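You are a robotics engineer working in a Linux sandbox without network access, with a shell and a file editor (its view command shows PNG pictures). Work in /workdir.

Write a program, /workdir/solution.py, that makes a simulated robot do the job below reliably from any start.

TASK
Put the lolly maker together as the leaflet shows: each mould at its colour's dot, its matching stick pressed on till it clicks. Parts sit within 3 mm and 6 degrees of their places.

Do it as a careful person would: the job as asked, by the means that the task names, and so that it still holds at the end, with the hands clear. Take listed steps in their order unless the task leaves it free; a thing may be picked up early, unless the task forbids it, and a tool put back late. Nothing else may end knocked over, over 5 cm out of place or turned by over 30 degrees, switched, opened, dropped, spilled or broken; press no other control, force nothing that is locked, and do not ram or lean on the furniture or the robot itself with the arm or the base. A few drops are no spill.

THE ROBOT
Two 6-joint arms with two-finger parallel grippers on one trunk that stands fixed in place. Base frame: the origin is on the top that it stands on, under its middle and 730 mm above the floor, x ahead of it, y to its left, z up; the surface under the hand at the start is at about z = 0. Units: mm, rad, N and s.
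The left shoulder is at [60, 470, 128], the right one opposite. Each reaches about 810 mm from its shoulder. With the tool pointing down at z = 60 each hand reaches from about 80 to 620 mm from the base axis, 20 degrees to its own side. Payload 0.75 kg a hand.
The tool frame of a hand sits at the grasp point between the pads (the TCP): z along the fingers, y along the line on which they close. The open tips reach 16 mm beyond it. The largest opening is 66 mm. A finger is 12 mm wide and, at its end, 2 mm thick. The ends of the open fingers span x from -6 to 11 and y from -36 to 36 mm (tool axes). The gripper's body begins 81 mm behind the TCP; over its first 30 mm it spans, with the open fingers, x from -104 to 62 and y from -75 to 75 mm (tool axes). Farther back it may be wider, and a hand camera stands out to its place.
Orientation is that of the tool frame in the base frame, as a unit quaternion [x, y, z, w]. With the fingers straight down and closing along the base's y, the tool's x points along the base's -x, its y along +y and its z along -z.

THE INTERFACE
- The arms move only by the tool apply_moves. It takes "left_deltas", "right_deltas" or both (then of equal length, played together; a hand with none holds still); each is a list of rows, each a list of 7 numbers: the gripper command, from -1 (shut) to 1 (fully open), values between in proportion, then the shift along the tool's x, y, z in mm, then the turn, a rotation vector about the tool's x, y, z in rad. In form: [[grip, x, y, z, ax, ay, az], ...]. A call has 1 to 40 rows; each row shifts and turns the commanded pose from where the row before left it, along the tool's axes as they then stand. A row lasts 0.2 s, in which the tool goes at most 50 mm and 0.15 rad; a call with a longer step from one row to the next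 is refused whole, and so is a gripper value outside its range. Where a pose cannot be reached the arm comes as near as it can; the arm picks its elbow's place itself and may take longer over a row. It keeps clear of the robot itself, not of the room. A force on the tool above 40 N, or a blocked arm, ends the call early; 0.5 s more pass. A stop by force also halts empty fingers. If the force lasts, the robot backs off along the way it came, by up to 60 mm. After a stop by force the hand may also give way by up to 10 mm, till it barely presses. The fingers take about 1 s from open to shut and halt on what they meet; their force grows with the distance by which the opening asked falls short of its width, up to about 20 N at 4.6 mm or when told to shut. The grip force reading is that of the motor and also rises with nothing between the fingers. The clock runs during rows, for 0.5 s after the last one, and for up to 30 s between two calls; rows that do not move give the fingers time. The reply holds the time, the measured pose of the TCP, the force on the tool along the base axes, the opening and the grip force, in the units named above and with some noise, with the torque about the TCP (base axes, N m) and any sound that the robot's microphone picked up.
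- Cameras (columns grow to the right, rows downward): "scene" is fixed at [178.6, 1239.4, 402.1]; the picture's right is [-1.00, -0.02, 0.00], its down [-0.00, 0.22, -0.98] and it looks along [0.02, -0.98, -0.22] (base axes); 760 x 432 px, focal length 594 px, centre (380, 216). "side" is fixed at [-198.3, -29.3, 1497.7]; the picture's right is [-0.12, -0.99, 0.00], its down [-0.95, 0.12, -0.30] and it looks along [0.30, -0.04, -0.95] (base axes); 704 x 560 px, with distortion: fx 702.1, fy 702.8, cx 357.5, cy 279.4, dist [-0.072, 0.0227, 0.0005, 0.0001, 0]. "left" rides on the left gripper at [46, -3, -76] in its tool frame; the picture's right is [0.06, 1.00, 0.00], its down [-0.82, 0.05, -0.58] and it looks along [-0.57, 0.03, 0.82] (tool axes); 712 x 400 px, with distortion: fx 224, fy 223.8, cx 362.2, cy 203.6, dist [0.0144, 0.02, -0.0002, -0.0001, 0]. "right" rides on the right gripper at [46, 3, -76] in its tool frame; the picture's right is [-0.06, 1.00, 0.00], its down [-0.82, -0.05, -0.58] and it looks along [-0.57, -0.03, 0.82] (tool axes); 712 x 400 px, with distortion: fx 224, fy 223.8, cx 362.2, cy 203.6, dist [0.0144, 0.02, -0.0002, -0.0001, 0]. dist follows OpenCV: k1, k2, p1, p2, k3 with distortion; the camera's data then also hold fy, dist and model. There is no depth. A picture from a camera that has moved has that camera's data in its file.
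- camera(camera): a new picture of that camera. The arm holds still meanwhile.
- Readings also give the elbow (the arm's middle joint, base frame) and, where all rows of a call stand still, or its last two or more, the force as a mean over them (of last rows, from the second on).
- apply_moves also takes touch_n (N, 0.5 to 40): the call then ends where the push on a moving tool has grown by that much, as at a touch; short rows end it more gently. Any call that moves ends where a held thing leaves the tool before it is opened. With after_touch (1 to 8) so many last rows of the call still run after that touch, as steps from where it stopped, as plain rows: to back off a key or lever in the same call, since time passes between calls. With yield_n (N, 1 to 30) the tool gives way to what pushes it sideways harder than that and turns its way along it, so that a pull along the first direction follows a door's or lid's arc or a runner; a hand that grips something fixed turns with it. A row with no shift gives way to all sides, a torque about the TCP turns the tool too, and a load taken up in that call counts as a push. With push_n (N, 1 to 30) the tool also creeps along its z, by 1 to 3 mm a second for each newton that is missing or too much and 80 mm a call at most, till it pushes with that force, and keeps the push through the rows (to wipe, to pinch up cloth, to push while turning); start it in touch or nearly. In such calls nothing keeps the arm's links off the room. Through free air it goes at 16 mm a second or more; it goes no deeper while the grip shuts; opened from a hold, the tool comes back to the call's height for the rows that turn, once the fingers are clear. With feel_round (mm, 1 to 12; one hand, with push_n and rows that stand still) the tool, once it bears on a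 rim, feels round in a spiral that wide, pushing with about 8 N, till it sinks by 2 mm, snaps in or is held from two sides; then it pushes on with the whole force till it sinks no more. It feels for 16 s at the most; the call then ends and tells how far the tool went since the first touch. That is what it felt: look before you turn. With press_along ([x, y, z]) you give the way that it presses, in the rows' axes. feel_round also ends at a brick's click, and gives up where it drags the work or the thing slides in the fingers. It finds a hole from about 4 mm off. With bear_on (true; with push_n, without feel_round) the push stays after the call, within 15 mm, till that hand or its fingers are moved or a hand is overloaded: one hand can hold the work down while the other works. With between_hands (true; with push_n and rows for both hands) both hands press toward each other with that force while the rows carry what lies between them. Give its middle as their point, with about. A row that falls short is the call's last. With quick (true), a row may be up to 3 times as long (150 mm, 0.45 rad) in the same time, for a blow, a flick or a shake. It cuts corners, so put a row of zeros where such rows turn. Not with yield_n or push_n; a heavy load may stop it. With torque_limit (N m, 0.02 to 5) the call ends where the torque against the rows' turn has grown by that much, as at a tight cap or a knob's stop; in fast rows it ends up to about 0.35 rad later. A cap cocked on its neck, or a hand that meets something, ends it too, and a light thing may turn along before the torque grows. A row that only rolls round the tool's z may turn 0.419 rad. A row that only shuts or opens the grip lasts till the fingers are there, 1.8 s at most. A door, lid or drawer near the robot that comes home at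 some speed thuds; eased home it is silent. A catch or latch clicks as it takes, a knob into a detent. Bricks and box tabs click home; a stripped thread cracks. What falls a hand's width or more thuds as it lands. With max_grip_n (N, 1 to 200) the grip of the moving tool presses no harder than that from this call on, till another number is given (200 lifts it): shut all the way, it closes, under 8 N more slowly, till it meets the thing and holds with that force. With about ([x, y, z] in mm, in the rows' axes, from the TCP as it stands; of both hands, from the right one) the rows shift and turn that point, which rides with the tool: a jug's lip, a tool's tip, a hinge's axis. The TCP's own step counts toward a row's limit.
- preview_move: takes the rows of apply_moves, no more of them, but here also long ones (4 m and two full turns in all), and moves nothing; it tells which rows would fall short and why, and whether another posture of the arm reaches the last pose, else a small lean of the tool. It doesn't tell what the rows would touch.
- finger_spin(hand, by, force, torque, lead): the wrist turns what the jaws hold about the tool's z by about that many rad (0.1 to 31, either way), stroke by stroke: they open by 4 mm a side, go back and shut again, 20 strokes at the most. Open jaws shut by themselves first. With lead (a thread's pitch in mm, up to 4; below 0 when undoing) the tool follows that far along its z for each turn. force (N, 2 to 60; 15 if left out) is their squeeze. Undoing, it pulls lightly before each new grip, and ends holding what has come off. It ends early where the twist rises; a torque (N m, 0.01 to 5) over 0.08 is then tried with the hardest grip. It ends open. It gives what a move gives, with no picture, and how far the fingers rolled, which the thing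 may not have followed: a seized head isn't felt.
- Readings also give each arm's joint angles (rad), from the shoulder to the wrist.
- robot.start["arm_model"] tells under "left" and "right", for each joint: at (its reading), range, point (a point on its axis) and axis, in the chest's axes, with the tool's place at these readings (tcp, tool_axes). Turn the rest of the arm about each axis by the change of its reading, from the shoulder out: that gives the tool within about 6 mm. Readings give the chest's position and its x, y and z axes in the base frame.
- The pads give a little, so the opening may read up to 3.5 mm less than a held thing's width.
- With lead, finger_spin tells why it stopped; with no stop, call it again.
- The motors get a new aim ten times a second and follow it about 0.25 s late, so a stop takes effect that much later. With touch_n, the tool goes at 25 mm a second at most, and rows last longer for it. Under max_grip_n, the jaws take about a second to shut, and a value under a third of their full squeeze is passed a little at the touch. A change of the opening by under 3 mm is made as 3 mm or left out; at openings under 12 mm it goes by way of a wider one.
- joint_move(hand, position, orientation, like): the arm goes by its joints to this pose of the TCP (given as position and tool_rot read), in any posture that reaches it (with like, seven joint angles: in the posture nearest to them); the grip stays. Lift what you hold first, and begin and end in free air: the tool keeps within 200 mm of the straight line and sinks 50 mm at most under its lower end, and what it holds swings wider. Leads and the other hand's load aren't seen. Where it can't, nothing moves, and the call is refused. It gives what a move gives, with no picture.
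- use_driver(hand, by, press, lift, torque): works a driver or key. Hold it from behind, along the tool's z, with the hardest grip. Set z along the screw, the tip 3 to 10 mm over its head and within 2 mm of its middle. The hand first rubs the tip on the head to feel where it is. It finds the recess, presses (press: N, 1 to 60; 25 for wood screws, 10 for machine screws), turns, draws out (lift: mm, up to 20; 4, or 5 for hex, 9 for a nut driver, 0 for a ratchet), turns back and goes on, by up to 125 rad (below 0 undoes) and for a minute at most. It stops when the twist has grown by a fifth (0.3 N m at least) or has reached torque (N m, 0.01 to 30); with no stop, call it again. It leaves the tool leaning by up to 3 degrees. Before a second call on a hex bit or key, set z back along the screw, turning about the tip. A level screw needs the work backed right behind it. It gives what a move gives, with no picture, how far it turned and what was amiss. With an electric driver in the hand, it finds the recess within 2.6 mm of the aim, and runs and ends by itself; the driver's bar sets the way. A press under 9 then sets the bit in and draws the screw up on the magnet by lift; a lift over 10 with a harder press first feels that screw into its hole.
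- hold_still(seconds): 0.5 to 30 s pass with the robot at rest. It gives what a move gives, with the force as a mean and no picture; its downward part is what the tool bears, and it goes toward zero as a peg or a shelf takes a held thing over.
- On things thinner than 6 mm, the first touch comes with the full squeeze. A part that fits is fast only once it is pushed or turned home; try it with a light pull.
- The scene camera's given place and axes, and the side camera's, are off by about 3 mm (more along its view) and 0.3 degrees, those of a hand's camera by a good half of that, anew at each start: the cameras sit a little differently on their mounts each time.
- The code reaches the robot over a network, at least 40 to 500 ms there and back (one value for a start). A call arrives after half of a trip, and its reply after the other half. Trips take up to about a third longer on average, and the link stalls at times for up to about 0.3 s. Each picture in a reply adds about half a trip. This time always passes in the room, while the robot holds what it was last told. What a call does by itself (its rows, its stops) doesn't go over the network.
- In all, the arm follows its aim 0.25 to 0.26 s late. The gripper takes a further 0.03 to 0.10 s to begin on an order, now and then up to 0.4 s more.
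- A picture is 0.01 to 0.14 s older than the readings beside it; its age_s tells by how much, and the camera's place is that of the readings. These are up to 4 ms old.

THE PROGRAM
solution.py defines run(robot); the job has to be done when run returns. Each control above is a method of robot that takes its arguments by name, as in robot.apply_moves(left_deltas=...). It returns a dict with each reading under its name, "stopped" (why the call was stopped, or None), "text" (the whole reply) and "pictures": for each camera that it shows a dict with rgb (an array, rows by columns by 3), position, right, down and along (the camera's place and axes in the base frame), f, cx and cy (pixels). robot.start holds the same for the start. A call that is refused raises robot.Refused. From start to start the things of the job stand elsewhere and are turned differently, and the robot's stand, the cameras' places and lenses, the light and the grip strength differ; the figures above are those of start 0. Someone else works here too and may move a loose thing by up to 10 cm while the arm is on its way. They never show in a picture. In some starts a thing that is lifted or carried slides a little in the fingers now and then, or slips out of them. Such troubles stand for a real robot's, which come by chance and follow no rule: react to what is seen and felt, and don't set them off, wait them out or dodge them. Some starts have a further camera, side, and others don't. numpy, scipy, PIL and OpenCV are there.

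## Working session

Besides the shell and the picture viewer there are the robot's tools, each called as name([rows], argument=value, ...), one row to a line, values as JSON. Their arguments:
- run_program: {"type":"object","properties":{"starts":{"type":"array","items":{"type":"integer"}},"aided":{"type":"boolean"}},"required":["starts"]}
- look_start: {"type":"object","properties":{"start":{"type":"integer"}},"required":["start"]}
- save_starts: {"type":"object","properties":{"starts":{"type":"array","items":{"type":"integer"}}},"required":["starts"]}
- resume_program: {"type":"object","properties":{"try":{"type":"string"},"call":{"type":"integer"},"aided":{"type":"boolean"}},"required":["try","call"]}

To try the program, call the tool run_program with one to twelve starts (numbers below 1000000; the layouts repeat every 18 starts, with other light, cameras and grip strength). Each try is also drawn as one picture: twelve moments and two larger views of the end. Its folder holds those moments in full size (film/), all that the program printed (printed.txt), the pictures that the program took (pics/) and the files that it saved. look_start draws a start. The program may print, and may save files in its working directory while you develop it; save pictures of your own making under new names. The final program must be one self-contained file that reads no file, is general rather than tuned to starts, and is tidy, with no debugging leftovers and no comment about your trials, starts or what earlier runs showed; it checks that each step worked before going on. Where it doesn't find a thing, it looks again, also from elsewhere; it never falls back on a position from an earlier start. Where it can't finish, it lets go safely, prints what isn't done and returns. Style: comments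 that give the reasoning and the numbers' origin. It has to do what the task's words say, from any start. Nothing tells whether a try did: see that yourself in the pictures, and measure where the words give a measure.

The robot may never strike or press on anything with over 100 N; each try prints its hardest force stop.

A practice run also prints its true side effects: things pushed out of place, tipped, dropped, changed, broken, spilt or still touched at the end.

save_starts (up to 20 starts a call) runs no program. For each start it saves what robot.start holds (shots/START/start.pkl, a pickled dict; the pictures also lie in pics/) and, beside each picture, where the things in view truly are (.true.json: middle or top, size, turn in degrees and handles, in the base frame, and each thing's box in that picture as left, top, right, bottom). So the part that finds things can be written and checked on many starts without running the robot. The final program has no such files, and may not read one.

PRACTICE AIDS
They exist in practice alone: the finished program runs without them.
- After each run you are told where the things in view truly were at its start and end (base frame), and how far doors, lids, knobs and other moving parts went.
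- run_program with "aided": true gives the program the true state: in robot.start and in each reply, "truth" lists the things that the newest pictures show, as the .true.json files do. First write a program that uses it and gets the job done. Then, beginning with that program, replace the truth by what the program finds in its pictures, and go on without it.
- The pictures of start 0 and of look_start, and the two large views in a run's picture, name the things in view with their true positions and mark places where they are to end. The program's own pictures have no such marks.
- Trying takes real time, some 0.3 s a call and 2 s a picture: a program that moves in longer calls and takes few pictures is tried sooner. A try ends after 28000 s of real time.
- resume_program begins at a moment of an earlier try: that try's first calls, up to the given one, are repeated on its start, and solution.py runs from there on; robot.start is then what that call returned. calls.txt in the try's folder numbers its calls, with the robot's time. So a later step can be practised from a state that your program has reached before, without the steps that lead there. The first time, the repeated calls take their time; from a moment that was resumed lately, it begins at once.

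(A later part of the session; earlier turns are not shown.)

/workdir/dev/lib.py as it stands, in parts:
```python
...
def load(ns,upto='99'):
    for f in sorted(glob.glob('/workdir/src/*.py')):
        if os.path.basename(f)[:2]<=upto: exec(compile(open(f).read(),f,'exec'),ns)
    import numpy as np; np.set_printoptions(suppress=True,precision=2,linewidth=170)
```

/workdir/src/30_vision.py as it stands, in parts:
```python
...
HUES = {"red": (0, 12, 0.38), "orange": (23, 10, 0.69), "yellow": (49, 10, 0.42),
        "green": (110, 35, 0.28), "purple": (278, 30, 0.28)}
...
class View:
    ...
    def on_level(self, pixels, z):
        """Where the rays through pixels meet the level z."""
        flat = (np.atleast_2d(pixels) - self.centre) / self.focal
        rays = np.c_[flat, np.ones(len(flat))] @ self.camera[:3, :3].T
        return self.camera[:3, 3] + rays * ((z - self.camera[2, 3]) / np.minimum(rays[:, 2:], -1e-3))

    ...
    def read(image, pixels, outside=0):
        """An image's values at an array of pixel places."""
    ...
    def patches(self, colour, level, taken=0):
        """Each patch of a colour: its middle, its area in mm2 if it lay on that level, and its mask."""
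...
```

```bash
cd /workdir && cat src/0*.py src/10_geometry.py src/20_shapes.py src/25_kin.py 2>/dev/null
```

```text
import itertools

import cv2
import numpy as np
from scipy.optimize import least_squares
from scipy.spatial import ConvexHull, cKDTree
from scipy.spatial.transform import Rotation

# ------------------------------------------------------------------------------------------------
# Geometry. A pose is a 4 x 4 matrix; lengths are in mm, angles in rad.
# ------------------------------------------------------------------------------------------------

DEG = np.pi / 180
inv = np.linalg.inv
norm = np.linalg.norm


def pose(rotation, position):
    matrix = np.eye(4)
    matrix[:3, :3], matrix[:3, 3] = rotation, position
    return matrix


def shift(x=0.0, y=0.0, z=0.0):
    return pose(np.eye(3), (x, y, z))


def turn(axis, angle):
    i, j = {"x": (1, 2), "y": (2, 0), "z": (0, 1)}[axis]
    matrix = np.eye(4)
    matrix[i, i] = matrix[j, j] = np.cos(angle)
    matrix[j, i], matrix[i, j] = np.sin(angle), -np.sin(angle)
    return matrix


def twist(six):
    """The pose of three shifts and a rotation vector."""
    return pose(cv2.Rodrigues(np.array(six[3:], float))[0], six[:3])


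def nudged(start, six):
    """A pose shifted, and turned about its own origin, along the base axes."""
    return pose(twist(six)[:3, :3] @ start[:3, :3], start[:3, 3] + six[:3])


def difference(end, start):
    """The six numbers that nudge start into end."""
    rotation = Rotation.from_matrix(end[:3, :3] @ start[:3, :3].T)
    return np.r_[end[:3, 3] - start[:3, 3], rotation.as_rotvec()]


def apply(matrix, points):
    return np.asarray(points, float) @ matrix[:3, :3].T + matrix[:3, 3]


def ramp(value, low, high):
    """0 at low, 1 at high, in proportion between."""
    return np.clip((value - low) / (high - low), 0, 1)


DOWN, HALF_TURN = turn("y", np.pi), turn("z", np.pi)


# ------------------------------------------------------------------------------------------------
# The parts' shapes, measured in close pictures from known camera places.
# ------------------------------------------------------------------------------------------------

def outline(z, half_x, half_y, radius=None, x=0.0, y=0.0):
    """A level rectangle with round corners; without a radius its short sides are half circles."""
    radius = min(half_x, half_y) if radius is None else radius
    angle = (np.arange(4)[:, None] + np.linspace(0, 1, 6)).ravel() * np.pi / 2
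    side_x, side_y = np.repeat([1, -1, -1, 1], 6), np.repeat([1, 1, -1, -1], 6)
    return np.c_[x + side_x * (half_x - radius + 0.01) + radius * np.cos(angle),
                 y + side_y * (half_y - radius + 0.01) + radius * np.sin(angle),
                 np.full(24, z)]


def solid(*sections, x=0.0, y=0.0):
    """The outlines of a body from its bottom up, closed at both ends."""
    sections = [(sections[0][0], 0, 0), *sections, (sections[-1][0], 0, 0)]
    return [outline(*section, x=x, y=y) for section in sections]


def tube(bottom, top, outer, inner, x=0.0):
    """The outlines of a hollow body: up its outside and down its inside."""
    sections = [(bottom, *outer), (top, *outer), (top, *inner), (bottom, *inner), (bottom, *outer)]
    return [outline(*section, x=x) for section in sections]


class Shape:
    """A mesh of four-cornered faces, stretched between the outlines of each of its bodies."""

    def __init__(self, *bodies):
        self.vertices = np.vstack([np.vstack(body) for body in bodies])
        faces, first = [], 0
        for body in bodies:
            for level, k in itertools.product(range(len(body) - 1), range(24)):
                a, b = first + 24 * level + k, first + 24 * level + (k + 1) % 24
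                faces.append((a, b, b + 24, a + 24))
            first += 24 * len(body)
        self.faces = np.array(faces)
        corners = self.vertices[self.faces]
        self.centres = corners.mean(1)
        self.normals = np.cross(corners[:, 2] - corners[:, 0], corners[:, 3] - corners[:, 1])
        sides = {}
        for index, face in enumerate(faces):
            for a, b in zip(face, face[1:] + face[:1]):
                key = frozenset((tuple(self.vertices[a]), tuple(self.vertices[b])))
                sides.setdefault(key, [a, b]).append(index)
        # Each row: an edge's two vertices, then the face to its left and the one to its right.
        self.edges = np.array([side for side in sides.values() if len(side) == 4])
        # Points all over the surface, about 3 mm apart, to measure clearances with.
        u, v = (grid.ravel()[:, None, None] for grid in np.mgrid[0:1:40j, 0:1:40j])
        dense = ((1 - u) * ((1 - v) * corners[:, 0] + v * corners[:, 1])
                 + u * ((1 - v) * corners[:, 3] + v * corners[:, 2])).reshape(-1, 3)
        cell = np.round(dense / 3) @ [1e6, 1e3, 1]
        self.points = dense[np.unique(cell, return_index=True)[1]]


PITCH, POST, PLATE_TOP, DOT_SIDE = 44.0, 121.0, 16.0, -39.0
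POST_SHOULDER, POST_TOP, MOULD_HEIGHT, TUBE_TOP = 32.0, 64.0, 82.0, 71.0

# A mould's origin is the middle of its bottom, a stick's that of its cap's underside. Both are
# thin along x. A stick is a blade, a plug with a lead-in, a cap and a handle.
MOULD = Shape(solid(*[(z, half, half + 8) for z, half in
                      ((0, 9.2), (10, 11.2), (25, 12.3), (45, 13.45), (MOULD_HEIGHT, 13.45))]))
STICK = Shape(solid((-60, 2, 6.5, 1.5), (-7, 2, 6.5, 1.5)),
              solid((-7.2, 8.3, 16.3), (-5.2, 9.9, 17.9), (0, 9.9, 17.9)),
              solid((0, 16.4, 24.4), (3.8, 16.4, 24.4)),
              solid((3.8, 6, 12), (37, 6, 12), (40, 3.7, 9.7)))
# The frame and the base are long along x. The frame is five rings between two rails, on two sleeves.
FRAME = Shape(*[tube(23.4, 32, (22, 30), (14.3, 22.3), x=PITCH * k) for k in range(-2, 3)],
              *[solid((24, 100, 2, 0.3), (32, 100, 2, 0.3), y=y) for y in (-27.2, 27.2)],
              *[tube(0, 32, (12, 12), (5.5, 5.5), x=x) for x in (-POST, POST)])
BASE = Shape(solid((0, 137, 50, 12), (PLATE_TOP, 137, 50, 12)),
             *[solid((PLATE_TOP, 10, 10), (POST_SHOULDER, 10, 10), (POST_SHOULDER + 0.1, 5, 5),
                     (POST_TOP, 5, 5), x=x) for x in (-POST, POST)])
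# The plate's sides mirror the table, so only its top and the dots on it are looked for.
PLATE = Shape(solid((PLATE_TOP - 0.1, 137, 50, 12), (PLATE_TOP, 137, 50, 12)))
DOT_PLACES = np.array([(PITCH * k, DOT_SIDE, PLATE_TOP) for k in range(-2, 3)])
DOTS = [Shape(solid((z - 0.1, 7.4, 7.4), (z, 7.4, 7.4), x=x, y=y)) for x, y, z in DOT_PLACES]
# The fittings tray's holders are 15 x 23 mm across and are taken as round.
HOLDER = Shape(solid((0, 11, 11), (TUBE_TOP, 11, 11)))


# ------------------------------------------------------------------------------------------------
# An arm's kinematics and calibration.
# ------------------------------------------------------------------------------------------------

# From arm_model: the elbow's place from the shoulder, the forearm, and from the wrist to the TCP.
ELBOW, FOREARM, HAND = (59.5, 0, 300.0), 300.0, 199.7
UPPER_ARM, CRANK = norm(ELBOW), np.arctan2(ELBOW[0], ELBOW[2])
# The hand cameras' nominal places in the tool frame: position, then rotation vector.
MOUNTS = {"left": (46.88, -2.41, -75.65, -0.4903, -0.4609, 1.4601),
          "right": (47.00, 3.57, -75.50, -0.4690, -0.4983, 1.5748)}
# How far off the calibration's numbers may be: six joint zeros, the arm's foot, the camera's mount.
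SPREAD = np.r_[[1.5 * DEG] * 3, [3 * DEG] * 3, [3] * 3, [0.5 * DEG] * 3, [2] * 3, [0.25 * DEG] * 3]
# The joints' ranges, narrowed so that the elbow never straightens and the wrist never flips: any
# straight way between two such postures can then be followed.
LOWEST = np.array([-2.0, -1.6, 0.55, -2.3, 0.3, -2.9])
HIGHEST = np.array([2.0, 1.15, 2.9, 2.3, 2.1, 2.9])


def forward(q):
    """The tool's pose from the shoulder, for the joints in the order in which they are built."""
    return (turn("z", q[0]) @ turn("y", q[1]) @ shift(*ELBOW) @ turn("y", q[2]) @ shift(z=FOREARM)
            @ turn("z", q[3]) @ turn("y", q[4]) @ shift(z=HAND) @ turn("z", q[5]))


def inverse(tool):
    """The joints for a pose from the shoulder, elbow up and wrist unflipped; None beyond reach."""
    wrist = tool[:3, 3] - HAND * tool[:3, 2]
    bend = (wrist @ wrist - UPPER_ARM ** 2 - FOREARM ** 2) / (2 * UPPER_ARM * FOREARM)
    if abs(bend) > 1:
        return None
    bend = np.arccos(bend)
    lean = (np.arctan2(np.hypot(wrist[0], wrist[1]), wrist[2])
            - np.arctan2(FOREARM * np.sin(bend), UPPER_ARM + FOREARM * np.cos(bend)))
    waist = np.arctan2(wrist[1], wrist[0])
    rest = (turn("z", waist) @ turn("y", lean + bend)).T @ tool
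    return np.array([waist, lean - CRANK, bend + CRANK, np.arctan2(rest[1, 2], rest[0, 2]),
                     np.arccos(np.clip(rest[2, 2], -1, 1)), np.arctan2(rest[2, 1], -rest[2, 0])])


class Kinematics:
    """Turns joint readings into true poses and back."""

    def __init__(self, start, side):
        self.side = side
        self.shoulder = shift(*np.round(np.add(start["chest position"], start["arm_model"][side]["point"][1])))
        self.errors = np.zeros(18)

    def tool(self, q):
        return self.shoulder @ twist(self.errors[6:12]) @ forward(q + self.errors[:6])

    def solve(self, tool):
        """The readings at which the tool truly has this pose; None if the arm shouldn't go there."""
        q = inverse(inv(self.shoulder @ twist(self.errors[6:12])) @ tool)
        if q is not None:
            q = q - self.errors[:6]
            if np.all((LOWEST < q) & (q < HIGHEST)):
                return q
        return None

    def mount(self):
        return twist(self.errors[12:]) @ twist(MOUNTS[self.side])

    def viewpoints(self, point, distance):
        """Postures from which the camera sees a point well, each with the way from it to the camera."""
        # 12 degrees off the fingers' direction lies in the part of the picture that they leave free.
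        aimed = inv(shift(*self.mount()[:3, 3]) @ turn("y", -12 * DEG) @ shift(z=distance))
        leans = [(0, 0), *itertools.product((22 * DEG, 44 * DEG), np.arange(8) * 45 * DEG)]
        for (lean, heading), spin in itertools.product(leans, np.arange(8) * 45 * DEG):
            sight = shift(*point) @ turn("z", heading) @ turn("y", lean) @ turn("z", spin) @ DOWN
            q = self.solve(sight @ aimed)
            if q is not None:
                yield q, -sight[:3, 2]

    def joints_at_camera(self, camera):
        """A picture's given pose tells the joints more finely than their rounded readings do."""
        axes = Rotation.from_matrix(camera[:3, :3]).as_matrix()
        return inverse(inv(self.shoulder) @ pose(axes, camera[:3, 3]) @ inv(twist(MOUNTS[self.side])))
```

```bash
cd /workdir && cat src/30_vision.py src/40_arm.py
```

```text
# ------------------------------------------------------------------------------------------------
# Seeing. A thing is measured by fitting its shape's silhouette to the edges in hand pictures.
# ------------------------------------------------------------------------------------------------

# Per colour: its hue, the half width of its hue band (degrees) and its least saturation. The wood
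# (hue 31, saturation up to 0.65) is what holds orange to so high a saturation.
HUES = {"red": (0, 12, 0.38), "orange": (23, 10, 0.69), "yellow": (49, 10, 0.42),
        "green": (110, 35, 0.28), "purple": (278, 30, 0.28)}
# Layers of a picture are kept as bytes, with this value for 1.
UNIT = 36
# Corners of a finger in the tool frame, y counted from its pad; triangulated in its pictures.
FINGER = np.array([(8, 0, 16), (-2, 0, 16), (8, 1.5, 16), (-2, 1.5, 16), (-23, 5, -56),
                   (19, 6, -38), (19, 22, -38), (-23, 24, -56)], float)
KNUCKLE = np.array([(x, y, z) for y in (6, 24)
                    for x, z in ((18, -38), (27, -46), (31, -53), (26, -66), (-23, -56), (-23, -66))])


class View:
    """One picture of a hand camera, freed of distortion."""

    def __init__(self, arm, picture, opening):
        self.arm, self.opening = arm, opening
        axes = np.array([picture["right"], picture["down"], picture["along"]]).T
        self.joints = arm.joints_at_camera(pose(axes, picture["position"]))
        # The given centre counts from the picture's corner, OpenCV from the first pixel's middle.
        self.focal = np.array([picture["f"], picture.get("fy", picture["f"])])
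        self.centre = np.array([picture["cx"], picture["cy"]]) - 0.5
        matrix = np.eye(3)
        matrix[[0, 1], [0, 1]], matrix[:2, 2] = self.focal, self.centre
        height, width = picture["rgb"].shape[:2]
        self.size = np.array([width, height])
        maps = cv2.initUndistortRectifyMap(matrix, np.array(picture.get("dist", np.zeros(5))), None,
                                           matrix, (width, height), cv2.CV_32FC1)
        self.rgb = cv2.remap(picture["rgb"], *maps, cv2.INTER_CUBIC)
        self.framed = ((maps[0] > 2) & (maps[0] < width - 3) & (maps[1] > 2) & (maps[1] < height - 3))
        self.layers = {}
        self.update()

    def update(self):
        """Takes over the arm's present calibration."""
        self.tool = self.arm.tool(self.joints)
        self.camera = self.tool @ self.arm.mount()
        self.blind = (~self.framed).astype(np.uint8)
        for corners, side in itertools.product((FINGER, KNUCKLE), (1, -1)):
            self.cover(self.blind, apply(self.tool, (corners + [0, self.opening / 2, 0]) * [1, side, 1]))
        self.blind = cv2.dilate(self.blind, np.ones((7, 7), np.uint8))

    def project(self, points):
        local = (points - self.camera[:3, 3]) @ self.camera[:3, :3]
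        return local[..., :2] / np.maximum(local[..., 2:], 5) * self.focal + self.centre

    def on_level(self, pixels, z):
        """Where the rays through pixels meet the level z."""
        flat = (np.atleast_2d(pixels) - self.centre) / self.focal
        rays = np.c_[flat, np.ones(len(flat))] @ self.camera[:3, :3].T
        return self.camera[:3, 3] + rays * ((z - self.camera[2, 3]) / np.minimum(rays[:, 2:], -1e-3))

    def cover(self, mask, points):
        hull = cv2.convexHull(np.round(self.project(points).clip(-5000, 5000)).astype(np.int32))
        cv2.fillConvexPoly(mask, hull, 1)

    @staticmethod
    def read(image, pixels, outside=0):
        """An image's values at an array of pixel places."""
        flat = np.reshape(pixels, (-1, 2)).astype(np.float32)
        # OpenCV takes maps of limited side length only, so the places go in rows of 1024.
        grid = np.resize(flat, (len(flat) // 1024 + 1, 1024, 2))
        values = cv2.remap(image, grid, None, cv2.INTER_LINEAR, borderValue=(outside,) * 3)
        values = values.reshape(-1, *image.shape[2:])[:len(flat)]
        return values.reshape(*np.shape(pixels)[:-1], *image.shape[2:])

    def sees(self, pixels):
        return self.read(self.blind, pixels, 1) == 0

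    def layer(self, colour):
        """An image that is higher by about UNIT on things of this colour than beside them."""
        if colour not in self.layers:
            rgb = cv2.GaussianBlur(self.rgb.astype(np.float32), (0, 0), 0.6)
            hue, saturation, value = cv2.split(cv2.cvtColor(rgb, cv2.COLOR_RGB2HSV))
            if colour in HUES:
                middle, width, least = HUES[colour]
                off = np.abs((hue - middle + 180) % 360 - 180)
                layer = (ramp(off, width + 2, width - 2) * ramp(value, 12, 24)
                         * ramp(saturation, least - 0.05, least + 0.05))
            elif colour == "wood":
                layer = (np.abs(hue - 31) < 7) & (np.abs(saturation - 0.52) < 0.17) & (value > 45)
            else:
                # White plastic is some 1.6 times as bright as the tray, in its weakest channel.
                layer = 2 * np.log(rgb.min(2) / 10 + 1)
                if colour == "thin white":
                    layer = cv2.morphologyEx(layer, cv2.MORPH_TOPHAT, np.ones((27, 27), np.uint8))
                    layer = ramp(layer, 0.3, 0.7) * ramp(saturation, 0.3, 0.2)
            self.layers[colour] = np.round(layer * UNIT).astype(np.uint8)
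        return self.layers[colour]

    def shows(self, colour, points):
        """How much of a colour the picture has at points in the room, and which of them it sees."""
        pixels = self.project(points)
        return self.read(self.layer(colour), pixels) / UNIT, self.sees(pixels)

    def patches(self, colour, level, taken=0):
        """Each patch of a colour: its middle, its area in mm2 if it lay on that level, and its mask."""
        layer = self.layer(colour)
        solid_part = (layer > UNIT / 2) & (self.blind | taken == 0)
        count, labels, stats, _ = cv2.connectedComponentsWithStats(solid_part.astype(np.uint8))
        for label in np.flatnonzero(stats[1:count, cv2.CC_STAT_AREA] > 15) + 1:
            mask = cv2.dilate((labels == label).astype(np.uint8), np.ones((3, 3), np.uint8))
            moments = cv2.moments(layer * mask)
            middle = np.array([moments["m10"], moments["m01"]]) / moments["m00"]
            corner, *sides = self.on_level(middle + [(0, 0), (1, 0), (0, 1)], level)
            yield middle, moments["m00"] / UNIT * norm(np.cross(*(sides - corner))), mask

    def depths(self, points):
        """An image of how near a cloud of points comes, with the gaps between the points closed."""
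        column, row = np.round(self.project(points)).astype(int).T
        depth = (points - self.camera[:3, 3]) @ self.camera[:3, 2]
        inside = (depth > 20) & (column >= 0) & (column < self.size[0]) & (row >= 0) & (row < self.size[1])
        image = np.full(self.size[::-1], 5000, np.float32)
        np.minimum.at(image, (row[inside], column[inside]), depth[inside].astype(np.float32))
        return cv2.erode(image, np.ones((7, 7), np.uint8))

    def mask(self, shape, place, scale=1):
        """Where a shape covers the picture, with scale pixels for each of the picture's."""
        eye = apply(inv(place), self.camera[:3, 3])
        front = np.einsum("ij,ij->i", shape.normals, eye - shape.centres) > 0
        pixels = (self.project(apply(place, shape.vertices)).clip(-2000, 2000) + 0.5) * scale - 0.5
        mask = np.zeros(self.size[::-1] * scale, np.uint8)
        for face in np.round(pixels * 8).astype(np.int32)[shape.faces[front]]:
            cv2.fillConvexPoly(mask, face, 1, shift=3)
        return mask, front

    def silhouette(self, shape, place):
        """Points along a shape's outline in this picture, 3 pixels apart, with outward normals."""
        mask, front = self.mask(shape, place, 2)
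        edges = shape.edges[front[shape.edges[:, 2]] != front[shape.edges[:, 3]]]
        ends = apply(place, shape.vertices[np.where(front[edges[:, 2:3]], edges[:, :2], edges[:, 1::-1])])
        pixels = self.project(ends).clip(-2000, 2000)
        along = pixels[:, 1] - pixels[:, 0]
        length = norm(along, axis=1) + 1e-9
        passed = np.cumsum(length)
        at = np.arange(1.5, length.sum(), 3.0)
        index = np.searchsorted(passed, at)
        back = ((passed[index] - at) / length[index])[:, None]
        points = ends[index, 0] * back + ends[index, 1] * (1 - back)
        normals = along[index, ::-1] / length[index, None] * [-1, 1]
        pixels = self.project(points)
        keep = self.sees(pixels)
        for out in (1.5, 3):
            keep &= self.read(mask, (pixels + out * normals) * 2 + 0.5) == 0
        return points[keep], pixels[keep], normals[keep]

    def edge_offsets(self, colour, pixels, normals, reach):
        """How far out along each normal the colour ends, and whether it does within reach."""
        steps = np.arange(-reach - 2, reach + 2.1, 0.5)
        line = pixels[:, None] + steps[:, None] * normals[:, None]
        sums = np.cumsum(self.read(self.layer(colour), line) / UNIT, axis=1)
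        drop = np.minimum((2 * sums[:, 4:-4] - sums[:, :-8] - sums[:, 8:]) / 4, 1)
        drop[~self.sees(line[:, 4:-4])] = 0
        best = np.argmax(drop * (1 - 0.35 * np.abs(steps[4:-4]) / reach), axis=1)
        found = drop[np.arange(len(best)), best] > 0.3
        rough = steps[4:-4][best] + 0.25
        # Blur shifts a colour's border by up to a pixel, but not the steepest change of the picture.
        near = np.arange(-2, 2.1, 0.5)
        line = pixels[:, None] + (rough[:, None] + near)[..., None] * normals[:, None]
        rgb = self.read(self.rgb, line).astype(float)
        change = rgb[:, 2:] - rgb[:, :-2]
        slope = np.einsum("ijk,ik->ij", change, change.sum(1))
        weight = np.maximum(slope - 0.5 * slope.max(1, keepdims=True), 0) + 1e-9
        return rough + weight @ near[1:-1] / weight.sum(1), found

    def evidence(self, parts, place, reach, screen):
        """Normal equations for the nudge of a pose that brings its silhouettes onto their edges.

        parts holds (shape, colour) pairs; screen holds the depths of what else may be in front.
        Also returns how many points of the silhouettes are in sight, and how many lie on an edge.
        """
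        rows, offsets, in_sight = [np.zeros((0, 6))], [np.zeros(0)], 0
        for shape, colour in parts:
            points, pixels, normals = self.silhouette(shape, place)
            depth = (points - self.camera[:3, 3]) @ self.camera[:3, 2]
            clear = self.read(screen, pixels) > depth - 6
            points, pixels, normals, depth = points[clear], pixels[clear], normals[clear], depth[clear]
            if len(points) == 0:
                continue
            offset, found = self.edge_offsets(colour, pixels, normals, reach)
            slope = np.c_[normals * self.focal, -np.sum(normals * (pixels - self.centre), axis=1)]
            slope = (slope / np.maximum(depth, 5)[:, None]) @ self.camera[:3, :3].T
            rows.append(np.c_[slope, np.cross(points - place[:3, 3], slope)][found])
            offsets.append(offset[found])
            in_sight += len(points)
        rows, offsets = np.vstack(rows), np.concatenate(offsets)
        # Neighbouring edge points err alike, so each counts as if it were good to a pixel only.
        weight = 1 / (1 + (offsets / (0.25 * reach)) ** 2)
        matrix, vector = (rows.T * weight) @ rows, (rows.T * weight) @ offsets
        # No picture tells more than its own place is known: the joints read in steps of 1.5 mrad.
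        limit = inv(np.eye(6) + matrix * np.repeat([0.25, 0.04 * DEG], 3) ** 2)
        return limit @ matrix, limit @ vector, in_sight, int(np.sum(np.abs(offsets) < 1.2))

# ------------------------------------------------------------------------------------------------
# Moving an arm.
# ------------------------------------------------------------------------------------------------

WIDE_OPEN = 66.0
# Friction leaves each joint short of its command. Reading less command, measured at mid reach:
# first after the reading has grown, then after it has fallen. Each arm goes on learning its own.
LAG = np.array([[-2, 3, 0, -3, -5, -3], [3, 36, 12, 4, 4, 3]]) / 1000
LAG_RANGE = np.array([8, 18, 14, 8, 10, 8]) / 1000
# Joints slip in steps of some 3 mrad, so errors under these aren't worth turning round for.
SLACK = np.array([1.2, 6, 2, 2, 2, 3]) / 1000


class Setback(Exception):
    """A step didn't go as meant; it can be begun again from a new look."""


class Arm(Kinematics):
    def __init__(self, robot, side):
        super().__init__(robot.start, side)
        self.robot, self.asked_opening = robot, WIDE_OPEN
        self.lag, self.falling = LAG.copy(), np.zeros(6, int)
        self.sign = 1 if side == "left" else -1
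        self.take_in(robot.start)
        self.command, self.command_known = self.joints, False

    def take_in(self, reply):
        self.reply = reply
        # The left arm's waist and its two rolling joints count the other way round.
        signs = [-self.sign, 1, 1, -self.sign, 1, -self.sign]
        self.joints = np.delete(reply[f"{self.side}_joint angles"], 2) * signs
        self.opening = reply[f"{self.side}_opening"]
        self.force = np.array(reply[f"{self.side}_ft_force"])

    def pose(self):
        return self.tool(self.joints)

    def look(self):
        return View(self, self.robot.camera(camera=self.side)["pictures"][self.side], self.opening)

    def play(self, commands, **options):
        """Sends the command through a list of postures, one row for each."""
        rows = []
        for command in commands:
            step = difference(inv(forward(self.command)) @ forward(command), np.eye(4))
            rows.append([2 * self.asked_opening / WIDE_OPEN - 1, *step.tolist()])
            self.command = command
        for first in range(0, len(rows), 40):
            self.take_in(self.robot.apply_moves(**{f"{self.side}_deltas": rows[first:first + 40]}, **options))
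            if self.reply["stopped"]:
                # After a stop the robot commands about the pose that it measures.
                self.command, self.command_known = self.joints, False
                raise Setback(self.reply["stopped"])

    def renew_command(self):
        """Rows are relative to the command; a joint move, made in free air, sets that exactly."""
        if not self.command_known:
            self.command = self.joints - self.lag[0]
            tool = self.shoulder @ forward(self.command)
            self.take_in(self.robot.joint_move(hand=self.side, position=tool[:3, 3].tolist(),
                                               orientation=Rotation.from_matrix(tool[:3, :3]).as_quat().tolist(),
                                               like=self.reply[f"{self.side}_joint angles"]))
            self.command_known = True

    def move(self, postures, pace, touching=False):
        """Goes through postures at pace mm a row, leading each joint by its lag."""
        aims, at = [self.command], self.joints
        for q in postures:
            falling = (q < at).astype(int)
            moving = np.abs(q - at) > np.where(falling == self.falling, 0.001, SLACK)
            turning = moving & (falling != self.falling)
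            self.falling = np.where(moving, falling, self.falling)
            lag = self.lag[self.falling, range(6)]
            if turning.any() and np.abs(q - at).max() > 0.01:
                # Taking up the slack first makes all joints set off together.
                aims.append(np.where(turning, at - lag, aims[-1]))
            aims.append(np.where(moving, q - lag, aims[-1]))
            at = np.where(moving, q, at)
        commands = []
        for start, end in zip(aims, aims[1:]):
            commands += between(start, end, pace)
        self.play(commands)
        if not touching:
            self.lag[self.falling, range(6)] += 0.6 * moving * np.clip(self.joints - at, -0.012, 0.012)
            self.lag = np.clip(self.lag, LAG - LAG_RANGE, LAG + LAG_RANGE)

    def line(self, target, pace=12, touching=False):
        """Takes the tool straight to a pose."""
        start = self.pose()
        gap = difference(target, start)
        count = int(max(norm(gap[:3]) / 20, norm(gap[3:]) / 0.1)) + 1
        postures = [self.solve(nudged(start, gap * (k + 1) / count)) for k in range(count)]
        if postures[-1] is None:
            raise Setback("the pose is out of reach")
        self.move([q for q in postures if q is not None], pace, touching)

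    def settle(self, target, points=((0, 0, 12),), tolerance=0.7):
        """Goes to a pose, and corrects till points of the tool frame stand over their places."""
        for _ in range(8):
            self.line(target)
            error = apply(self.pose(), points) - apply(target, points)
            if norm(error[:, :2], axis=1).max() < tolerance and np.abs(error[:, 2]).max() < 3:
                break

    def set_fingers(self, opening, **options):
        self.asked_opening = opening
        self.play([self.command] * 3, **options)


def between(start, end, pace):
    """Evenly spaced postures up to end, within pace mm and well within a row's 0.15 rad."""
    tools = np.array([forward(q) for q in np.linspace(start, end, 9)])
    length = norm(np.diff(tools[:, :3, 3], axis=0), axis=1).max()
    angle = max(norm(difference(b, a)[3:]) for a, b in zip(tools, tools[1:]))
    count = int(8 * max(length / pace, angle / 0.12)) + 1
    return list(np.linspace(start, end, count + 1)[1:])
```

```bash
cd /workdir && cat src/45_room.py src/50_scene.py src/60_job.py; cat dev/rec.py dev/e5.py dev/lib.py dev/fake.py dev/mont.py build.sh
```

```text
# ------------------------------------------------------------------------------------------------
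# Keeping clear of things.
# ------------------------------------------------------------------------------------------------

def box(xs, ys, zs):
    return np.array(list(itertools.product(xs, ys, zs)), float)


# The hand behind its fingers, in the tool frame: the rail, the camera, the bracket across from it
# and the wrist. They fill the outline that the robot's description gives.
HAND_BODY = [box((-25, 25), (-76, 76), (-111, -55)), box((25, 64), (-25, 25), (-115, -68)),
             box((-107, -25), (-28, 28), (-150, -98)), box((-42, 42), (-42, 42), (-245, -111))]
BODY_PLANES = [ConvexHull(corners).equations for corners in HAND_BODY]
FINGER_PLANES = [ConvexHull(corners).equations for corners in (FINGER, KNUCKLE)]
TRAY_RIM = 9.0
# More room than this makes no difference.
AMPLE = 30.0


class Room:
    """Measures how far a hand and its load stay from a cloud of points and from the floor."""

    def __init__(self, points, floor):
        self.points, self.floor = points, floor
        self.tree = cKDTree(points)

    def round_hand(self, tool, opening):
        local = (self.points - tool[:3, 3]) @ tool[:3, :3]
        local = local[(np.abs(local - [-21, 0, -115]) < np.add([86, 76, 131], AMPLE)).all(1)]
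        # Both fingers are checked as one, by folding the points over the hand's middle plane.
        folded = np.c_[local[:, 0], np.abs(local[:, 1]) - opening / 2, local[:, 2]]
        gaps = [(points @ planes[:, :3].T + planes[:, 3]).max(1).min(initial=AMPLE)
                for points, pieces in ((local, BODY_PLANES), (folded, FINGER_PLANES)) for planes in pieces]
        finger = FINGER + [0, opening / 2, 0]
        corners = apply(tool, np.vstack([finger, finger * [1, -1, 1], *HAND_BODY]))
        return min(*gaps, np.min(corners[:, 2] - self.floor(corners)))

    def round_load(self, points):
        return min(self.tree.query(points, distance_upper_bound=AMPLE)[0].min(), AMPLE)


# ------------------------------------------------------------------------------------------------
# What is where on the table.
# ------------------------------------------------------------------------------------------------

# The table is mapped in cells of 4 mm.
CELL, MAP_CORNER, MAP_SIZE = 4.0, np.array([40.0, -780.0]), (160, 390)
CELLS = np.dstack([*(MAP_CORNER[:, None, None] + CELL * np.indices(MAP_SIZE)), np.zeros(MAP_SIZE)])
# Nothing stands higher than a stick in its holder, but for the leaflet at the back of the table.
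TALLEST, LEAFLET_TOP = 120.0, 265.0
# The robot's own camera pole, and the foot plate and turret of each arm.
ROBOT = np.vstack([outline(z, radius, radius, x=x, y=y)
                   for x, y, radius, top in ((0, 0, 50, 500), (60, 470, 105, 20), (60, 470, 75, 190),
                                             (60, -470, 105, 20), (60, -470, 75, 190))
                   for z in np.arange(top, 0, -15)])


def dots_in(view, orders):
    """The longest row of the base's dots in a picture: its colour order, and the dots' slots and pixels."""
    # A dot has 172 mm2; moulds and sticks are larger and the leaflet's drawings smaller.
    spots = [(colour, pixel, view.on_level(pixel, PLATE_TOP)[0]) for colour in HUES
             for pixel, area, mask in view.patches(colour, PLATE_TOP)
             if 115 < area < 250 and not np.any(mask & view.blind)]
    best = (None, [], [])
    for order, (a, b) in itertools.product(orders, itertools.combinations(spots, 2)):
        slots = order.index(b[0]) - order.index(a[0])
        if slots and abs(norm(b[2] - a[2]) / abs(slots) - PITCH) < 0.15 * PITCH:
            step = (b[2] - a[2]) / slots
            row = [(order.index(colour), pixel) for colour, pixel, point in spots
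                   if norm(point - a[2] - step * (order.index(colour) - order.index(a[0]))) < 7]
            if len(row) > max(2, len(best[1])):
                best = (order, *map(np.array, zip(*row)))
    return best


def base_at(view, slots, pixels):
    """The base's pose from some of its dots."""
    (step_x, step_y, _), middle = np.polyfit(slots - 2, view.on_level(pixels, PLATE_TOP), 1)
    return shift(*middle[:2]) @ turn("z", np.arctan2(step_y, step_x)) @ shift(y=-DOT_SIDE)


def flat_pose(x, y, heading):
    return shift(x, y) @ turn("z", heading)


class Scene:
    def __init__(self):
        self.things, self.fixtures = [], ROBOT
        self.wood, self.looks = np.zeros(MAP_SIZE), np.zeros(MAP_SIZE)
        self.surveyed = False

    def cloud(self, *but):
        return np.vstack([self.fixtures] + [thing.points() for thing in self.things
                                            if thing.place is not None and thing not in but])

    def floor(self, points):
        """How high the floor may be under points: bare table, a tray, or not yet known."""
        if not self.surveyed:
            return np.interp(points[:, 0], (490, 580), (TALLEST, LEAFLET_TOP))
        cell = np.clip(np.round((points[:, :2] - MAP_CORNER) / CELL).astype(int), 0, np.subtract(MAP_SIZE, 1))
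        return np.where(self.bare[cell[:, 0], cell[:, 1]], 0, TRAY_RIM)

    def room(self, *but):
        return Room(self.cloud(*but), self.floor)


# ------------------------------------------------------------------------------------------------
# The job.
# ------------------------------------------------------------------------------------------------

class Job:
    def __init__(self, robot):
        self.arms = [Arm(robot, "right"), Arm(robot, "left")]
        self.scene = Scene()
        self.order = None

    def travel(self, arm, goal):
        """Takes an arm through free air to a posture, as high over things as that needs."""
        arm.renew_command()
        room = self.scene.room()

        def gap(q):
            return room.round_hand(arm.tool(q), arm.opening)

        ends = [(arm.tool(q)[:3, 3], gap(q)) for q in (arm.joints, goal)]
        best, best_spare = None, -np.inf
        # Leaning the shoulder back raises the hand, and can be done at any reach.
        for lifts in sorted(itertools.product((0, 0.1, 0.22, 0.4), repeat=2), key=sum):
            corners = [arm.joints, *(np.maximum(q - [0, lift, 0, 0, 0, 0], LOWEST)
                                     for q, lift in zip((arm.joints, goal), lifts)), goal]
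            # The room asked for grows from what the two ends have.
            spare = min(gap(q) - min(20, *(0.8 * end_gap + 0.12 * norm(arm.tool(q)[:3, 3] - end)
                                           for end, end_gap in ends))
                        for a, b in zip(corners, corners[1:]) for q in between(a, b, 15))
            if spare > best_spare:
                best, best_spare = corners, spare
            if spare > -1:
                break
        if best_spare < -8:
            raise Setback("there is no clear way")
        arm.move([b for a, b in zip(best, best[1:]) if b is not a and np.any(a != b)] or [goal], 35)

    def park(self, arm):
        self.travel(arm, arm.solve(shift(300, 480 * arm.sign, 260) @ DOWN))

    def sweep(self, arm):
        """Pictures of an arm's half of the table, from the middle outward."""
        stops = [(230, -10), (335, -5), (370, 15)]
        for y in (110, 330, 550):
            for x, lean in stops:
                self.travel(arm, arm.solve(shift(x, y * arm.sign, 225) @ turn("y", -lean * DEG) @ DOWN))
                yield arm.look()
            stops.reverse()

    def first_sight_of_base(self):
        """Reads the dots' order; returns the base's rough pose."""
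        for arm, other in itertools.permutations(self.arms):
            self.park(other)
            for view in self.sweep(arm):
                order, slots, pixels = dots_in(view, list(itertools.permutations(HUES)))
                if len(slots) == 5:
                    # A row reads the same from either end, but the plate lies on one side of it only.
                    sides = [base_at(view, s, pixels) for s in (slots, 4 - slots)]
                    wood = [view.shows("wood", apply(side, DOT_PLACES * [1, -0.3, 1]))[0].mean() for side in sides]
                    self.order = order if wood[0] < wood[1] else order[::-1]
                    return sides[int(np.argmin(wood))]
        raise Setback("the base isn't in sight")

    def calibrate(self):
        """Finds the arms' errors from pictures of the base's dots, taken in very unlike postures."""
        for arm in self.arms:
            arm.errors = np.zeros(18)
        base, sightings = self.first_sight_of_base(), []
        (right, left), room = self.arms, self.scene.room()
        # The first arm looks again at the end, which would show if the base was moved meanwhile.
        for arm, other, count in ((right, left, 9), (left, right, 9), (right, left, 2)):
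            self.park(other)
            postures = np.array([q for distance in (210, 270, 340)
                                 for q, _ in arm.viewpoints(apply(base, DOT_PLACES[2]), distance)
                                 if room.round_hand(arm.tool(q), WIDE_OPEN) >= AMPLE])
            chosen = [view.joints for view, _, _ in sightings if view.arm is arm] or [arm.joints]
            tour = []
            for _ in range(count):
                unlike = norm((postures[:, None] - (chosen + tour)) * [3, 2, 2, 1, 1.5, 0.7], axis=2).min(1)
                tour.append(postures[np.argmax(unlike)])
            while tour:
                self.travel(arm, tour.pop(int(np.argmin(norm(np.array(tour) - arm.joints, axis=1)))))
                view = arm.look()
                _, slots, pixels = dots_in(view, [self.order])
                if len(slots):
                    sightings.append((view, slots, pixels))
        misses = self.adjust(base, sightings)
        return misses

    def adjust(self, base, sightings):
        """Fits both arms' errors and the base's pose; returns how far each picture is off, in pixels."""
        def residuals(numbers):
            for arm, errors in zip(self.arms, numbers[3:].reshape(2, 18)):
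                arm.errors = errors * SPREAD
            dots = apply(base @ flat_pose(*(numbers[:3] * [20, 20, 0.05])), DOT_PLACES)
            rows = []
            for view, slots, pixels in sightings:
                view.camera = view.arm.tool(view.joints) @ view.arm.mount()
                rows.append((view.project(dots[slots]) - pixels).ravel())
            return rows

        # A dot's middle is good to about 0.3 pixels.
        best = least_squares(lambda numbers: np.r_[np.concatenate(residuals(numbers)) / 0.3, numbers[3:]],
                             np.zeros(39), loss="soft_l1", f_scale=2)
        return np.array([np.abs(row).max() for row in residuals(best.x)])



# ---- dev only ----
import pickle, time, traceback
class Recorder:
    def __init__(self, robot):
        self._r = robot; self.start = robot.start; self.Refused = robot.Refused
        self.log = [("start", {}, self._slim(robot.start))]
    def _slim(self, reply):
        r = dict(reply)
        r["pictures"] = {k: {a: b for a, b in v.items() if a != "rgb"} for k, v in reply.get("pictures", {}).items()}
        return r
    def __getattr__(self, name):
        def call(**kw):
            try:
                reply = getattr(self._r, name)(**kw)
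            except self.Refused as e:
                self.log.append((name, kw, {"refused": str(e)})); raise
            self.log.append((name, kw, self._slim(reply)))
            return reply
        return call
NOTES = []
_real_run = run
def run(robot):
    np.set_printoptions(suppress=True, precision=1, linewidth=170)
    r = Recorder(robot); globals()["REC"] = r
    try:
        _real_run(r)
    except Exception:
        print(traceback.format_exc()[-1500:])
    finally:
        pickle.dump(r.log, open("calls.pkl", "wb")); pickle.dump(NOTES, open("notes.pkl", "wb"))
        print("calls", len(r.log), "cpu", round(time.process_time()))
def run(robot):
    job=Job(robot)
    m=job.calibrate(); print(len(m),np.round(m,2).tolist(),job.order)
    for a in job.arms: print(a.side,(a.errors/SPREAD).round(1).tolist())
    NOTES.append(('cal',{a.side:a.errors.copy() for a in job.arms},len(robot.log)))
    for arm,other in itertools.permutations(job.arms):
        job.park(other); list(job.sweep(arm))
import glob,pickle,sys,os
def load(ns,upto='99'):
    for f in sorted(glob.glob('/workdir/src/*.py')):
        if os.path.basename(f)[:2]<=upto: exec(compile(open(f).read(),f,'exec'),ns)
    import numpy as np; np.set_printoptions(suppress=True,precision=2,linewidth=170)
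# kinematic stand-in for dry runs (no pictures)
import numpy as np
class FakeRobot:
    class Refused(Exception): pass
    def __init__(s,ns,start):
        s.ns=ns; s.start=start; s.reply=dict(start); s.C={}; s.rows=0; s.calls=0
        for h in('left','right'): s.C[h]=ns['pose'](ns['Rotation'].from_quat(start[h+'_tool_rot']).as_matrix(),start[h+'_position'])
    def upd(s,h):
        ns=s.ns; q=ns['inverse'](ns['shift'](-60,-470 if h=='left' else 470,-128)@s.C[h]); assert q is not None
        if h=='left': q=q*[-1,1,1,-1,1,-1]
        s.reply=dict(s.reply); s.reply[h+'_joint angles']=list(np.insert(q,2,0)); s.reply['stopped']=None; s.calls+=1; return s.reply
    def joint_move(s,hand,position,orientation,like=None):
        s.C[hand]=s.ns['pose'](s.ns['Rotation'].from_quat(orientation).as_matrix(),position); return s.upd(hand)
    def apply_moves(s,left_deltas=None,right_deltas=None,**kw):
        h='left' if left_deltas else 'right'; R=left_deltas or right_deltas; assert 1<=len(R)<=40
        for r in R:
            assert np.linalg.norm(r[1:4])<=50 and np.linalg.norm(r[4:])<=.15,r
            s.C[h]=s.C[h]@s.ns['twist'](r[1:]); s.rows+=1
        s.reply=dict(s.reply); s.reply[h+'_opening']=33*(r[0]+1)
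        return s.upd(h)
import sys,cv2,numpy as np
# usage: mont.py out cols scale rot180 files...
out=sys.argv[1]; cols=int(sys.argv[2]); sc=float(sys.argv[3]); rot=int(sys.argv[4])
ims=[]
for f in sys.argv[5:]:
    im=cv2.imread(f)
    if rot: im=im[::-1,::-1].copy()
    im=cv2.resize(im,None,fx=sc,fy=sc,interpolation=cv2.INTER_CUBIC if sc>1 else cv2.INTER_AREA)
    cv2.putText(im,f.split('/')[-1],(5,15),0,0.5,(0,255,255),1)
    ims.append(im)
H=max(i.shape[0] for i in ims);W=max(i.shape[1] for i in ims)
ims=[np.pad(i,((0,H-i.shape[0]),(0,W-i.shape[1]),(0,0))) for i in ims]
while len(ims)%cols: ims.append(np.zeros_like(ims[0]))
cv2.imwrite(out,np.vstack([np.hstack(ims[i:i+cols]) for i in range(0,len(ims),cols)]))
#!/bin/bash
# build.sh [extra dev files]: concatenates src into solution.py
cd /workdir; cat src/*.py "$@" > solution.py; python3 -c "import ast;ast.parse(open('solution.py').read())"
```

```bash
cd /workdir && cat > dev/runlib.py <<'EOF'
# helpers to replay a recorded run offline
import pickle,glob,cv2,numpy as np,os
def load_run(ns,d,errors=None):
    log=pickle.load(open(d+'/calls.pkl','rb'))
    start=log[0][2]
    arms={s:ns['Kinematics'](start,s) for s in('left','right')}
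    if errors is None and os.path.exists(d+'/notes.pkl'):
        for n in pickle.load(open(d+'/notes.pkl','rb')):
            if n[0]=='cal': errors=n[1]
    if errors:
        for s in arms: arms[s].errors=errors[s].copy()
    views={}
    for i,(name,kw,r) in enumerate(log):
        if name=='camera' and kw['camera'] in arms:
            s=kw['camera']; f=f'{d}/pics/{i:03d}_{s}.png'
            p=dict(r['pictures'][s]); p['rgb']=cv2.imread(f)[...,::-1].copy()
            v=ns['View'](arms[s],p,r[s+'_opening']); v.n=i; v.file=f; views[i]=v
    return log,arms,views
EOF
cat > dev/d1.py <<'EOF'
import sys; sys.path.insert(0,'dev'); import lib,runlib; lib.load(globals())
for n in sys.argv[1:]:
    log,arms,views=runlib.load_run(globals(),f'runs/008_start{n}',errors={'left':np.zeros(18),'right':np.zeros(18)})
    t=[x for x in log[0][2]['truth'] if 'base' in x['name']][0]
    print('start',n,{k:t[k] for k in t if k in('name','middle','top','turn')})
    for i,v in list(views.items())[:4]:
        print(' ',i,[(c[0],int(a),v.on_level(p,16)[0][:2].round().astype(int).tolist(),int(np.any(m&v.blind))) for c in HUES for p,a,m in v.patches(c,16) if 50<a<400])
EOF
python3 dev/d1.py 10 2 3
```

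```text
[ WARN:0@0.715] global loadsave.cpp:275 findDecoder imread_('runs/008_start10/pics/005_right.png'): can't open/read file: check file path/integrity
Traceback (most recent call last):
  File "/workdir/dev/d1.py", line 3, in <module>
    log,arms,views=runlib.load_run(globals(),f'runs/008_start{n}',errors={'left':np.zeros(18),'right':np.zeros(18)})
                   ~~~~~~~~~~~~~~~^^^^^^^^^^^^^^^^^^^^^^^^^^^^^^^^^^^^^^^^^^^^^^^^^^^^^^^^^^^^^^^^^^^^^^^^^^^^^^^^^^
  File "/workdir/dev/runlib.py", line 16, in load_run
    p=dict(r['pictures'][s]); p['rgb']=cv2.imread(f)[...,::-1].copy()
                                       ~~~~~~~~~~~~~^^^^^^^^^^
TypeError: 'NoneType' object is not subscriptable
```

```bash
cd /workdir && ls runs/008_start10/pics | grep png | tr '\n' ' '; head -20 runs/008_start10/calls.txt; python3 -c "
import pickle
log=pickle.load(open('runs/008_start10/calls.pkl','rb'))
print([(i,l[0]) for i,l in enumerate(log[:14])])"
```

```text
000_left.png 000_right.png 000_scene.png 000_side.png 006_right.png 008_right.png 010_right.png 013_right.png 015_right.png 017_right.png 020_right.png 022_right.png 024_right.png 028_left.png 031_left.png 033_left.png 035_left.png 038_left.png 040_left.png 042_left.png 045_left.png 047_left.png 1 1.4 s joint_move
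2 3.8 s apply_moves
3 4.7 s joint_move
4 6.6 s apply_moves
5 6.8 s camera
6 8.6 s apply_moves
7 8.8 s camera
8 10.4 s apply_moves
9 10.6 s camera
10 13.0 s apply_moves
11 13.2 s camera
12 15.1 s apply_moves
13 15.2 s camera
14 17.0 s apply_moves
15 17.2 s camera
16 19.6 s apply_moves
17 19.8 s camera
18 21.6 s apply_moves
19 21.8 s camera
20 23.4 s apply_moves
[(0, 'start'), (1, 'joint_move'), (2, 'apply_moves'), (3, 'joint_move'), (4, 'apply_moves'), (5, 'camera'), (6, 'apply_moves'), (7, 'camera'), (8, 'apply_moves'), (9, 'camera'), (10, 'apply_moves'), (11, 'camera'), (12, 'apply_moves'), (13, 'camera')]
```

```bash
cd /workdir && python3 - <<'EOF'
s=open('dev/runlib.py').read()
s=s.replace("    views={}\n","    views={}; files={s:[f for f in sorted(glob.glob(f'{d}/pics/*_{s}.png'),key=lambda f:int(os.path.basename(f).split('_')[0])) if not os.path.basename(f).startswith('000')] for s in arms}\n")
s=s.replace("f=f'{d}/pics/{i:03d}_{s}.png'","f=files[s].pop(0)")
open('dev/runlib.py','w').write(s)
EOF
python3 dev/d1.py 10 2 3; python3 -c "
import pickle
log=pickle.load(open('runs/008_start10/calls.pkl','rb'))
print([(i,list(l[2].get('pictures',{}))) for i,l in enumerate(log[:14])])"
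```

```text
[(0, ['scene', 'right', 'left', 'side']), (1, []), (2, []), (3, []), (4, []), (5, ['right']), (6, []), (7, ['right']), (8, []), (9, ['right']), (10, []), (11, ['right']), (12, []), (13, ['right'])]Traceback (most recent call last):
  File "/workdir/dev/d1.py", line 3, in <module>
    log,arms,views=runlib.load_run(globals(),f'runs/008_start{n}',errors={'left':np.zeros(18),'right':np.zeros(18)})
                   ~~~~~~~~~~~~~~~^^^^^^^^^^^^^^^^^^^^^^^^^^^^^^^^^^^^^^^^^^^^^^^^^^^^^^^^^^^^^^^^^^^^^^^^^^^^^^^^^^
  File "/workdir/dev/runlib.py", line 17, in load_run
    v=ns['View'](arms[s],p,r[s+'_opening']); v.n=i; v.file=f; views[i]=v
                           ~^^^^^^^^^^^^^^
KeyError: 'right_opening'
```

```bash
cd /workdir && python3 - <<'EOF'
s=open('dev/runlib.py').read()
s=s.replace("    for i,(name,kw,r) in enumerate(log):\n","    op={}\n    for i,(name,kw,r) in enumerate(log):\n        for s in arms: op[s]=r.get(s+'_opening',op.get(s))\n")
s=s.replace("r[s+'_opening']); v.n","op[s]); v.n")
open('dev/runlib.py','w').write(s)
EOF
python3 dev/d1.py 10 2 3
```

```text
start 10 {'name': 'lolly maker base'}
  5 [('r', 137, [242, 24], 0), ('r', 112, [312, 178], 1), ('r', 299, [589, -111], 0), ('r', 386, [623, 10], 0), ('o', 85, [242, -19], 0), ('y', 154, [241, -63], 0), ('y', 337, [592, -144], 0), ('y', 391, [613, -24], 0), ('g', 160, [241, -107], 0), ('g', 260, [316, 269], 1), ('g', 294, [594, -161], 0), ('g', 179, [602, 78], 0), ('g', 351, [609, -40], 0), ('g', 208, [726, 88], 0), ('p', 152, [240, -151], 0), ('p', 130, [597, 61], 0), ('p', 222, [595, -178], 0), ('p', 264, [605, -57], 0), ('p', 175, [720, 144], 0)]
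  7 [('r', 249, [574, -107], 0), ('r', 68, [573, 7], 0), ('r', 341, [602, 14], 0), ('r', 398, [922, 77], 0), ('r', 250, [928, -211], 0), ('o', 82, [575, -124], 0), ('o', 78, [598, -3], 0), ('o', 366, [977, 90], 0), ('y', 53, [244, -59], 1), ('y', 61, [566, -25], 0), ('y', 279, [576, -141], 0), ('y', 339, [594, -20], 0), ('g', 81, [242, -103], 1), ('g', 215, [236, -318], 1), ('g', 266, [577, -158], 0), ('g', 307, [591, -36], 0), ('g', 170, [686, 95], 1), ('p', 105, [240, -147], 1), ('p', 194, [578, -175], 0), ('p', 227, [587, -53], 0)]
  9 [('r', 77, [568, 241], 0), ('r', 254, [577, -107], 0), ('r', 199, [614, 17], 1), ('o', 87, [578, -124], 0), ('y', 76, [571, -24], 0), ('y', 269, [579, -141], 0), ('y', 374, [600, -18], 0), ('g', 63, [567, -40], 0), ('g', 261, [580, -158], 0), ('g', 346, [596, -34], 0), ('p', 202, [580, -175], 0), ('p', 253, [592, -52], 0)]
  11 [('r', 75, [575, 44], 0), ('r', 301, [602, 67], 0), ('y', 86, [568, 125], 0), ('y', 70, [568, 8], 0), ('y', 251, [592, 27], 1), ('g', 65, [564, -10], 0), ('g', 183, [589, 131], 0), ('g', 181, [586, 6], 1), ('p', 159, [373, -453], 0), ('p', 134, [585, 111], 0), ('p', 83, [580, -14], 0)]
start 2 {'name': 'lolly maker base'}
  5 [('r', 138, [227, -30], 0), ('r', 256, [317, -582], 1), ('r', 112, [618, 71], 0), ('r', 387, [632, -291], 0), ('r', 109, [632, -169], 0), ('r', 263, [651, 82], 0), ('o', 93, [230, -73], 0), ('o', 127, [633, -309], 0), ('y', 168, [233, -117], 0), ('y', 110, [623, -200], 0), ('y', 268, [640, 46], 0), ('g', 171, [236, -161], 0), ('g', 103, [618, -215], 0), ('g', 391, [635, -346], 0), ('g', 280, [653, -93], 0), ('g', 342, [797, -123], 1), ('p', 157, [240, -206], 0), ('p', 299, [635, -364], 0), ('p', 398, [652, -238], 0), ('p', 196, [646, -110], 0), ('p', 318, [792, -60], 0)]
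  7 [('r', 306, [608, -297], 0), ('r', 99, [610, -176], 0), ('y', 93, [602, -86], 0), ('y', 218, [617, 39], 0), ('y', 96, [601, -206], 0), ('g', 58, [239, -165], 1), ('g', 295, [343, 245], 1), ('g', 121, [309, -460], 0), ('g', 93, [597, -221], 0), ('g', 229, [626, -101], 0), ('g', 288, [743, -132], 0), ('p', 116, [239, -209], 1), ('p', 166, [620, -117], 0), ('p', 345, [625, -245], 0), ('p', 249, [739, -70], 0)]
  9 [('r', 100, [616, -181], 0), ('o', 120, [646, -204], 0), ('y', 111, [608, -89], 0), ('y', 106, [607, -212], 0), ('g', 99, [603, -228], 0), ('g', 249, [633, -105], 0), ('g', 321, [761, -138], 0), ('p', 256, [449, -529], 1), ('p', 75, [599, -243], 0), ('p', 180, [627, -122], 0), ('p', 354, [632, -253], 0), ('p', 277, [756, -73], 0)]
  11 [('r', 76, [563, 69], 0), ('r', 178, [586, 91], 0), ('r', 253, [573, -256], 0), ('o', 93, [574, -272], 0), ('y', 69, [388, -467], 0), ('y', 173, [579, 55], 0), ('y', 284, [574, -289], 0), ('g', 279, [575, -306], 0), ('p', 213, [576, -323], 0)]
start 3 {'name': 'lolly maker base'}
  5 [('r', 156, [254, 100], 0), ('r', 372, [622, -111], 0), ('r', 127, [635, 14], 0), ('o', 89, [252, 55], 0), ('o', 131, [622, -129], 0), ('y', 55, [172, -187], 0), ('y', 156, [250, 11], 0), ('y', 192, [393, -258], 1), ('y', 119, [621, -21], 0), ('y', 143, [632, 108], 0), ('g', 148, [247, -33], 0), ('g', 103, [615, -38], 0), ('g', 386, [621, -165], 0), ('g', 300, [663, 101], 0), ('g', 287, [812, 114], 1), ('p', 155, [245, -77], 0), ('p', 298, [304, -477], 0), ('p', 297, [620, -183], 0), ('p', 227, [654, 81], 0), ('p', 257, [813, 180], 1)]
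  7 [('r', 286, [597, -105], 0), ('r', 92, [607, 18], 0), ('r', 370, [1020, -240], 0), ('r', 290, [1041, -210], 0), ('o', 104, [597, -123], 0), ('o', 124, [635, 8], 0), ('y', 98, [253, 13], 1), ('y', 309, [596, -141], 0), ('y', 100, [597, -17], 0), ('y', 341, [1066, -180], 1), ('g', 118, [250, -30], 1), ('g', 53, [235, -243], 1), ('g', 84, [591, -34], 0), ('g', 284, [596, -159], 0), ('g', 305, [752, 121], 1), ('p', 137, [247, -74], 1), ('p', 237, [595, -177], 0), ('p', 336, [618, -47], 0)]
  9 [('r', 310, [600, -96], 0), ('o', 117, [599, -115], 0), ('y', 345, [598, -133], 0), ('y', 104, [600, -6], 0), ('g', 91, [594, -23], 0), ('g', 315, [598, -151], 0), ('p', 72, [589, -40], 0), ('p', 253, [597, -169], 0), ('p', 357, [622, -36], 0)]
  11 []
```

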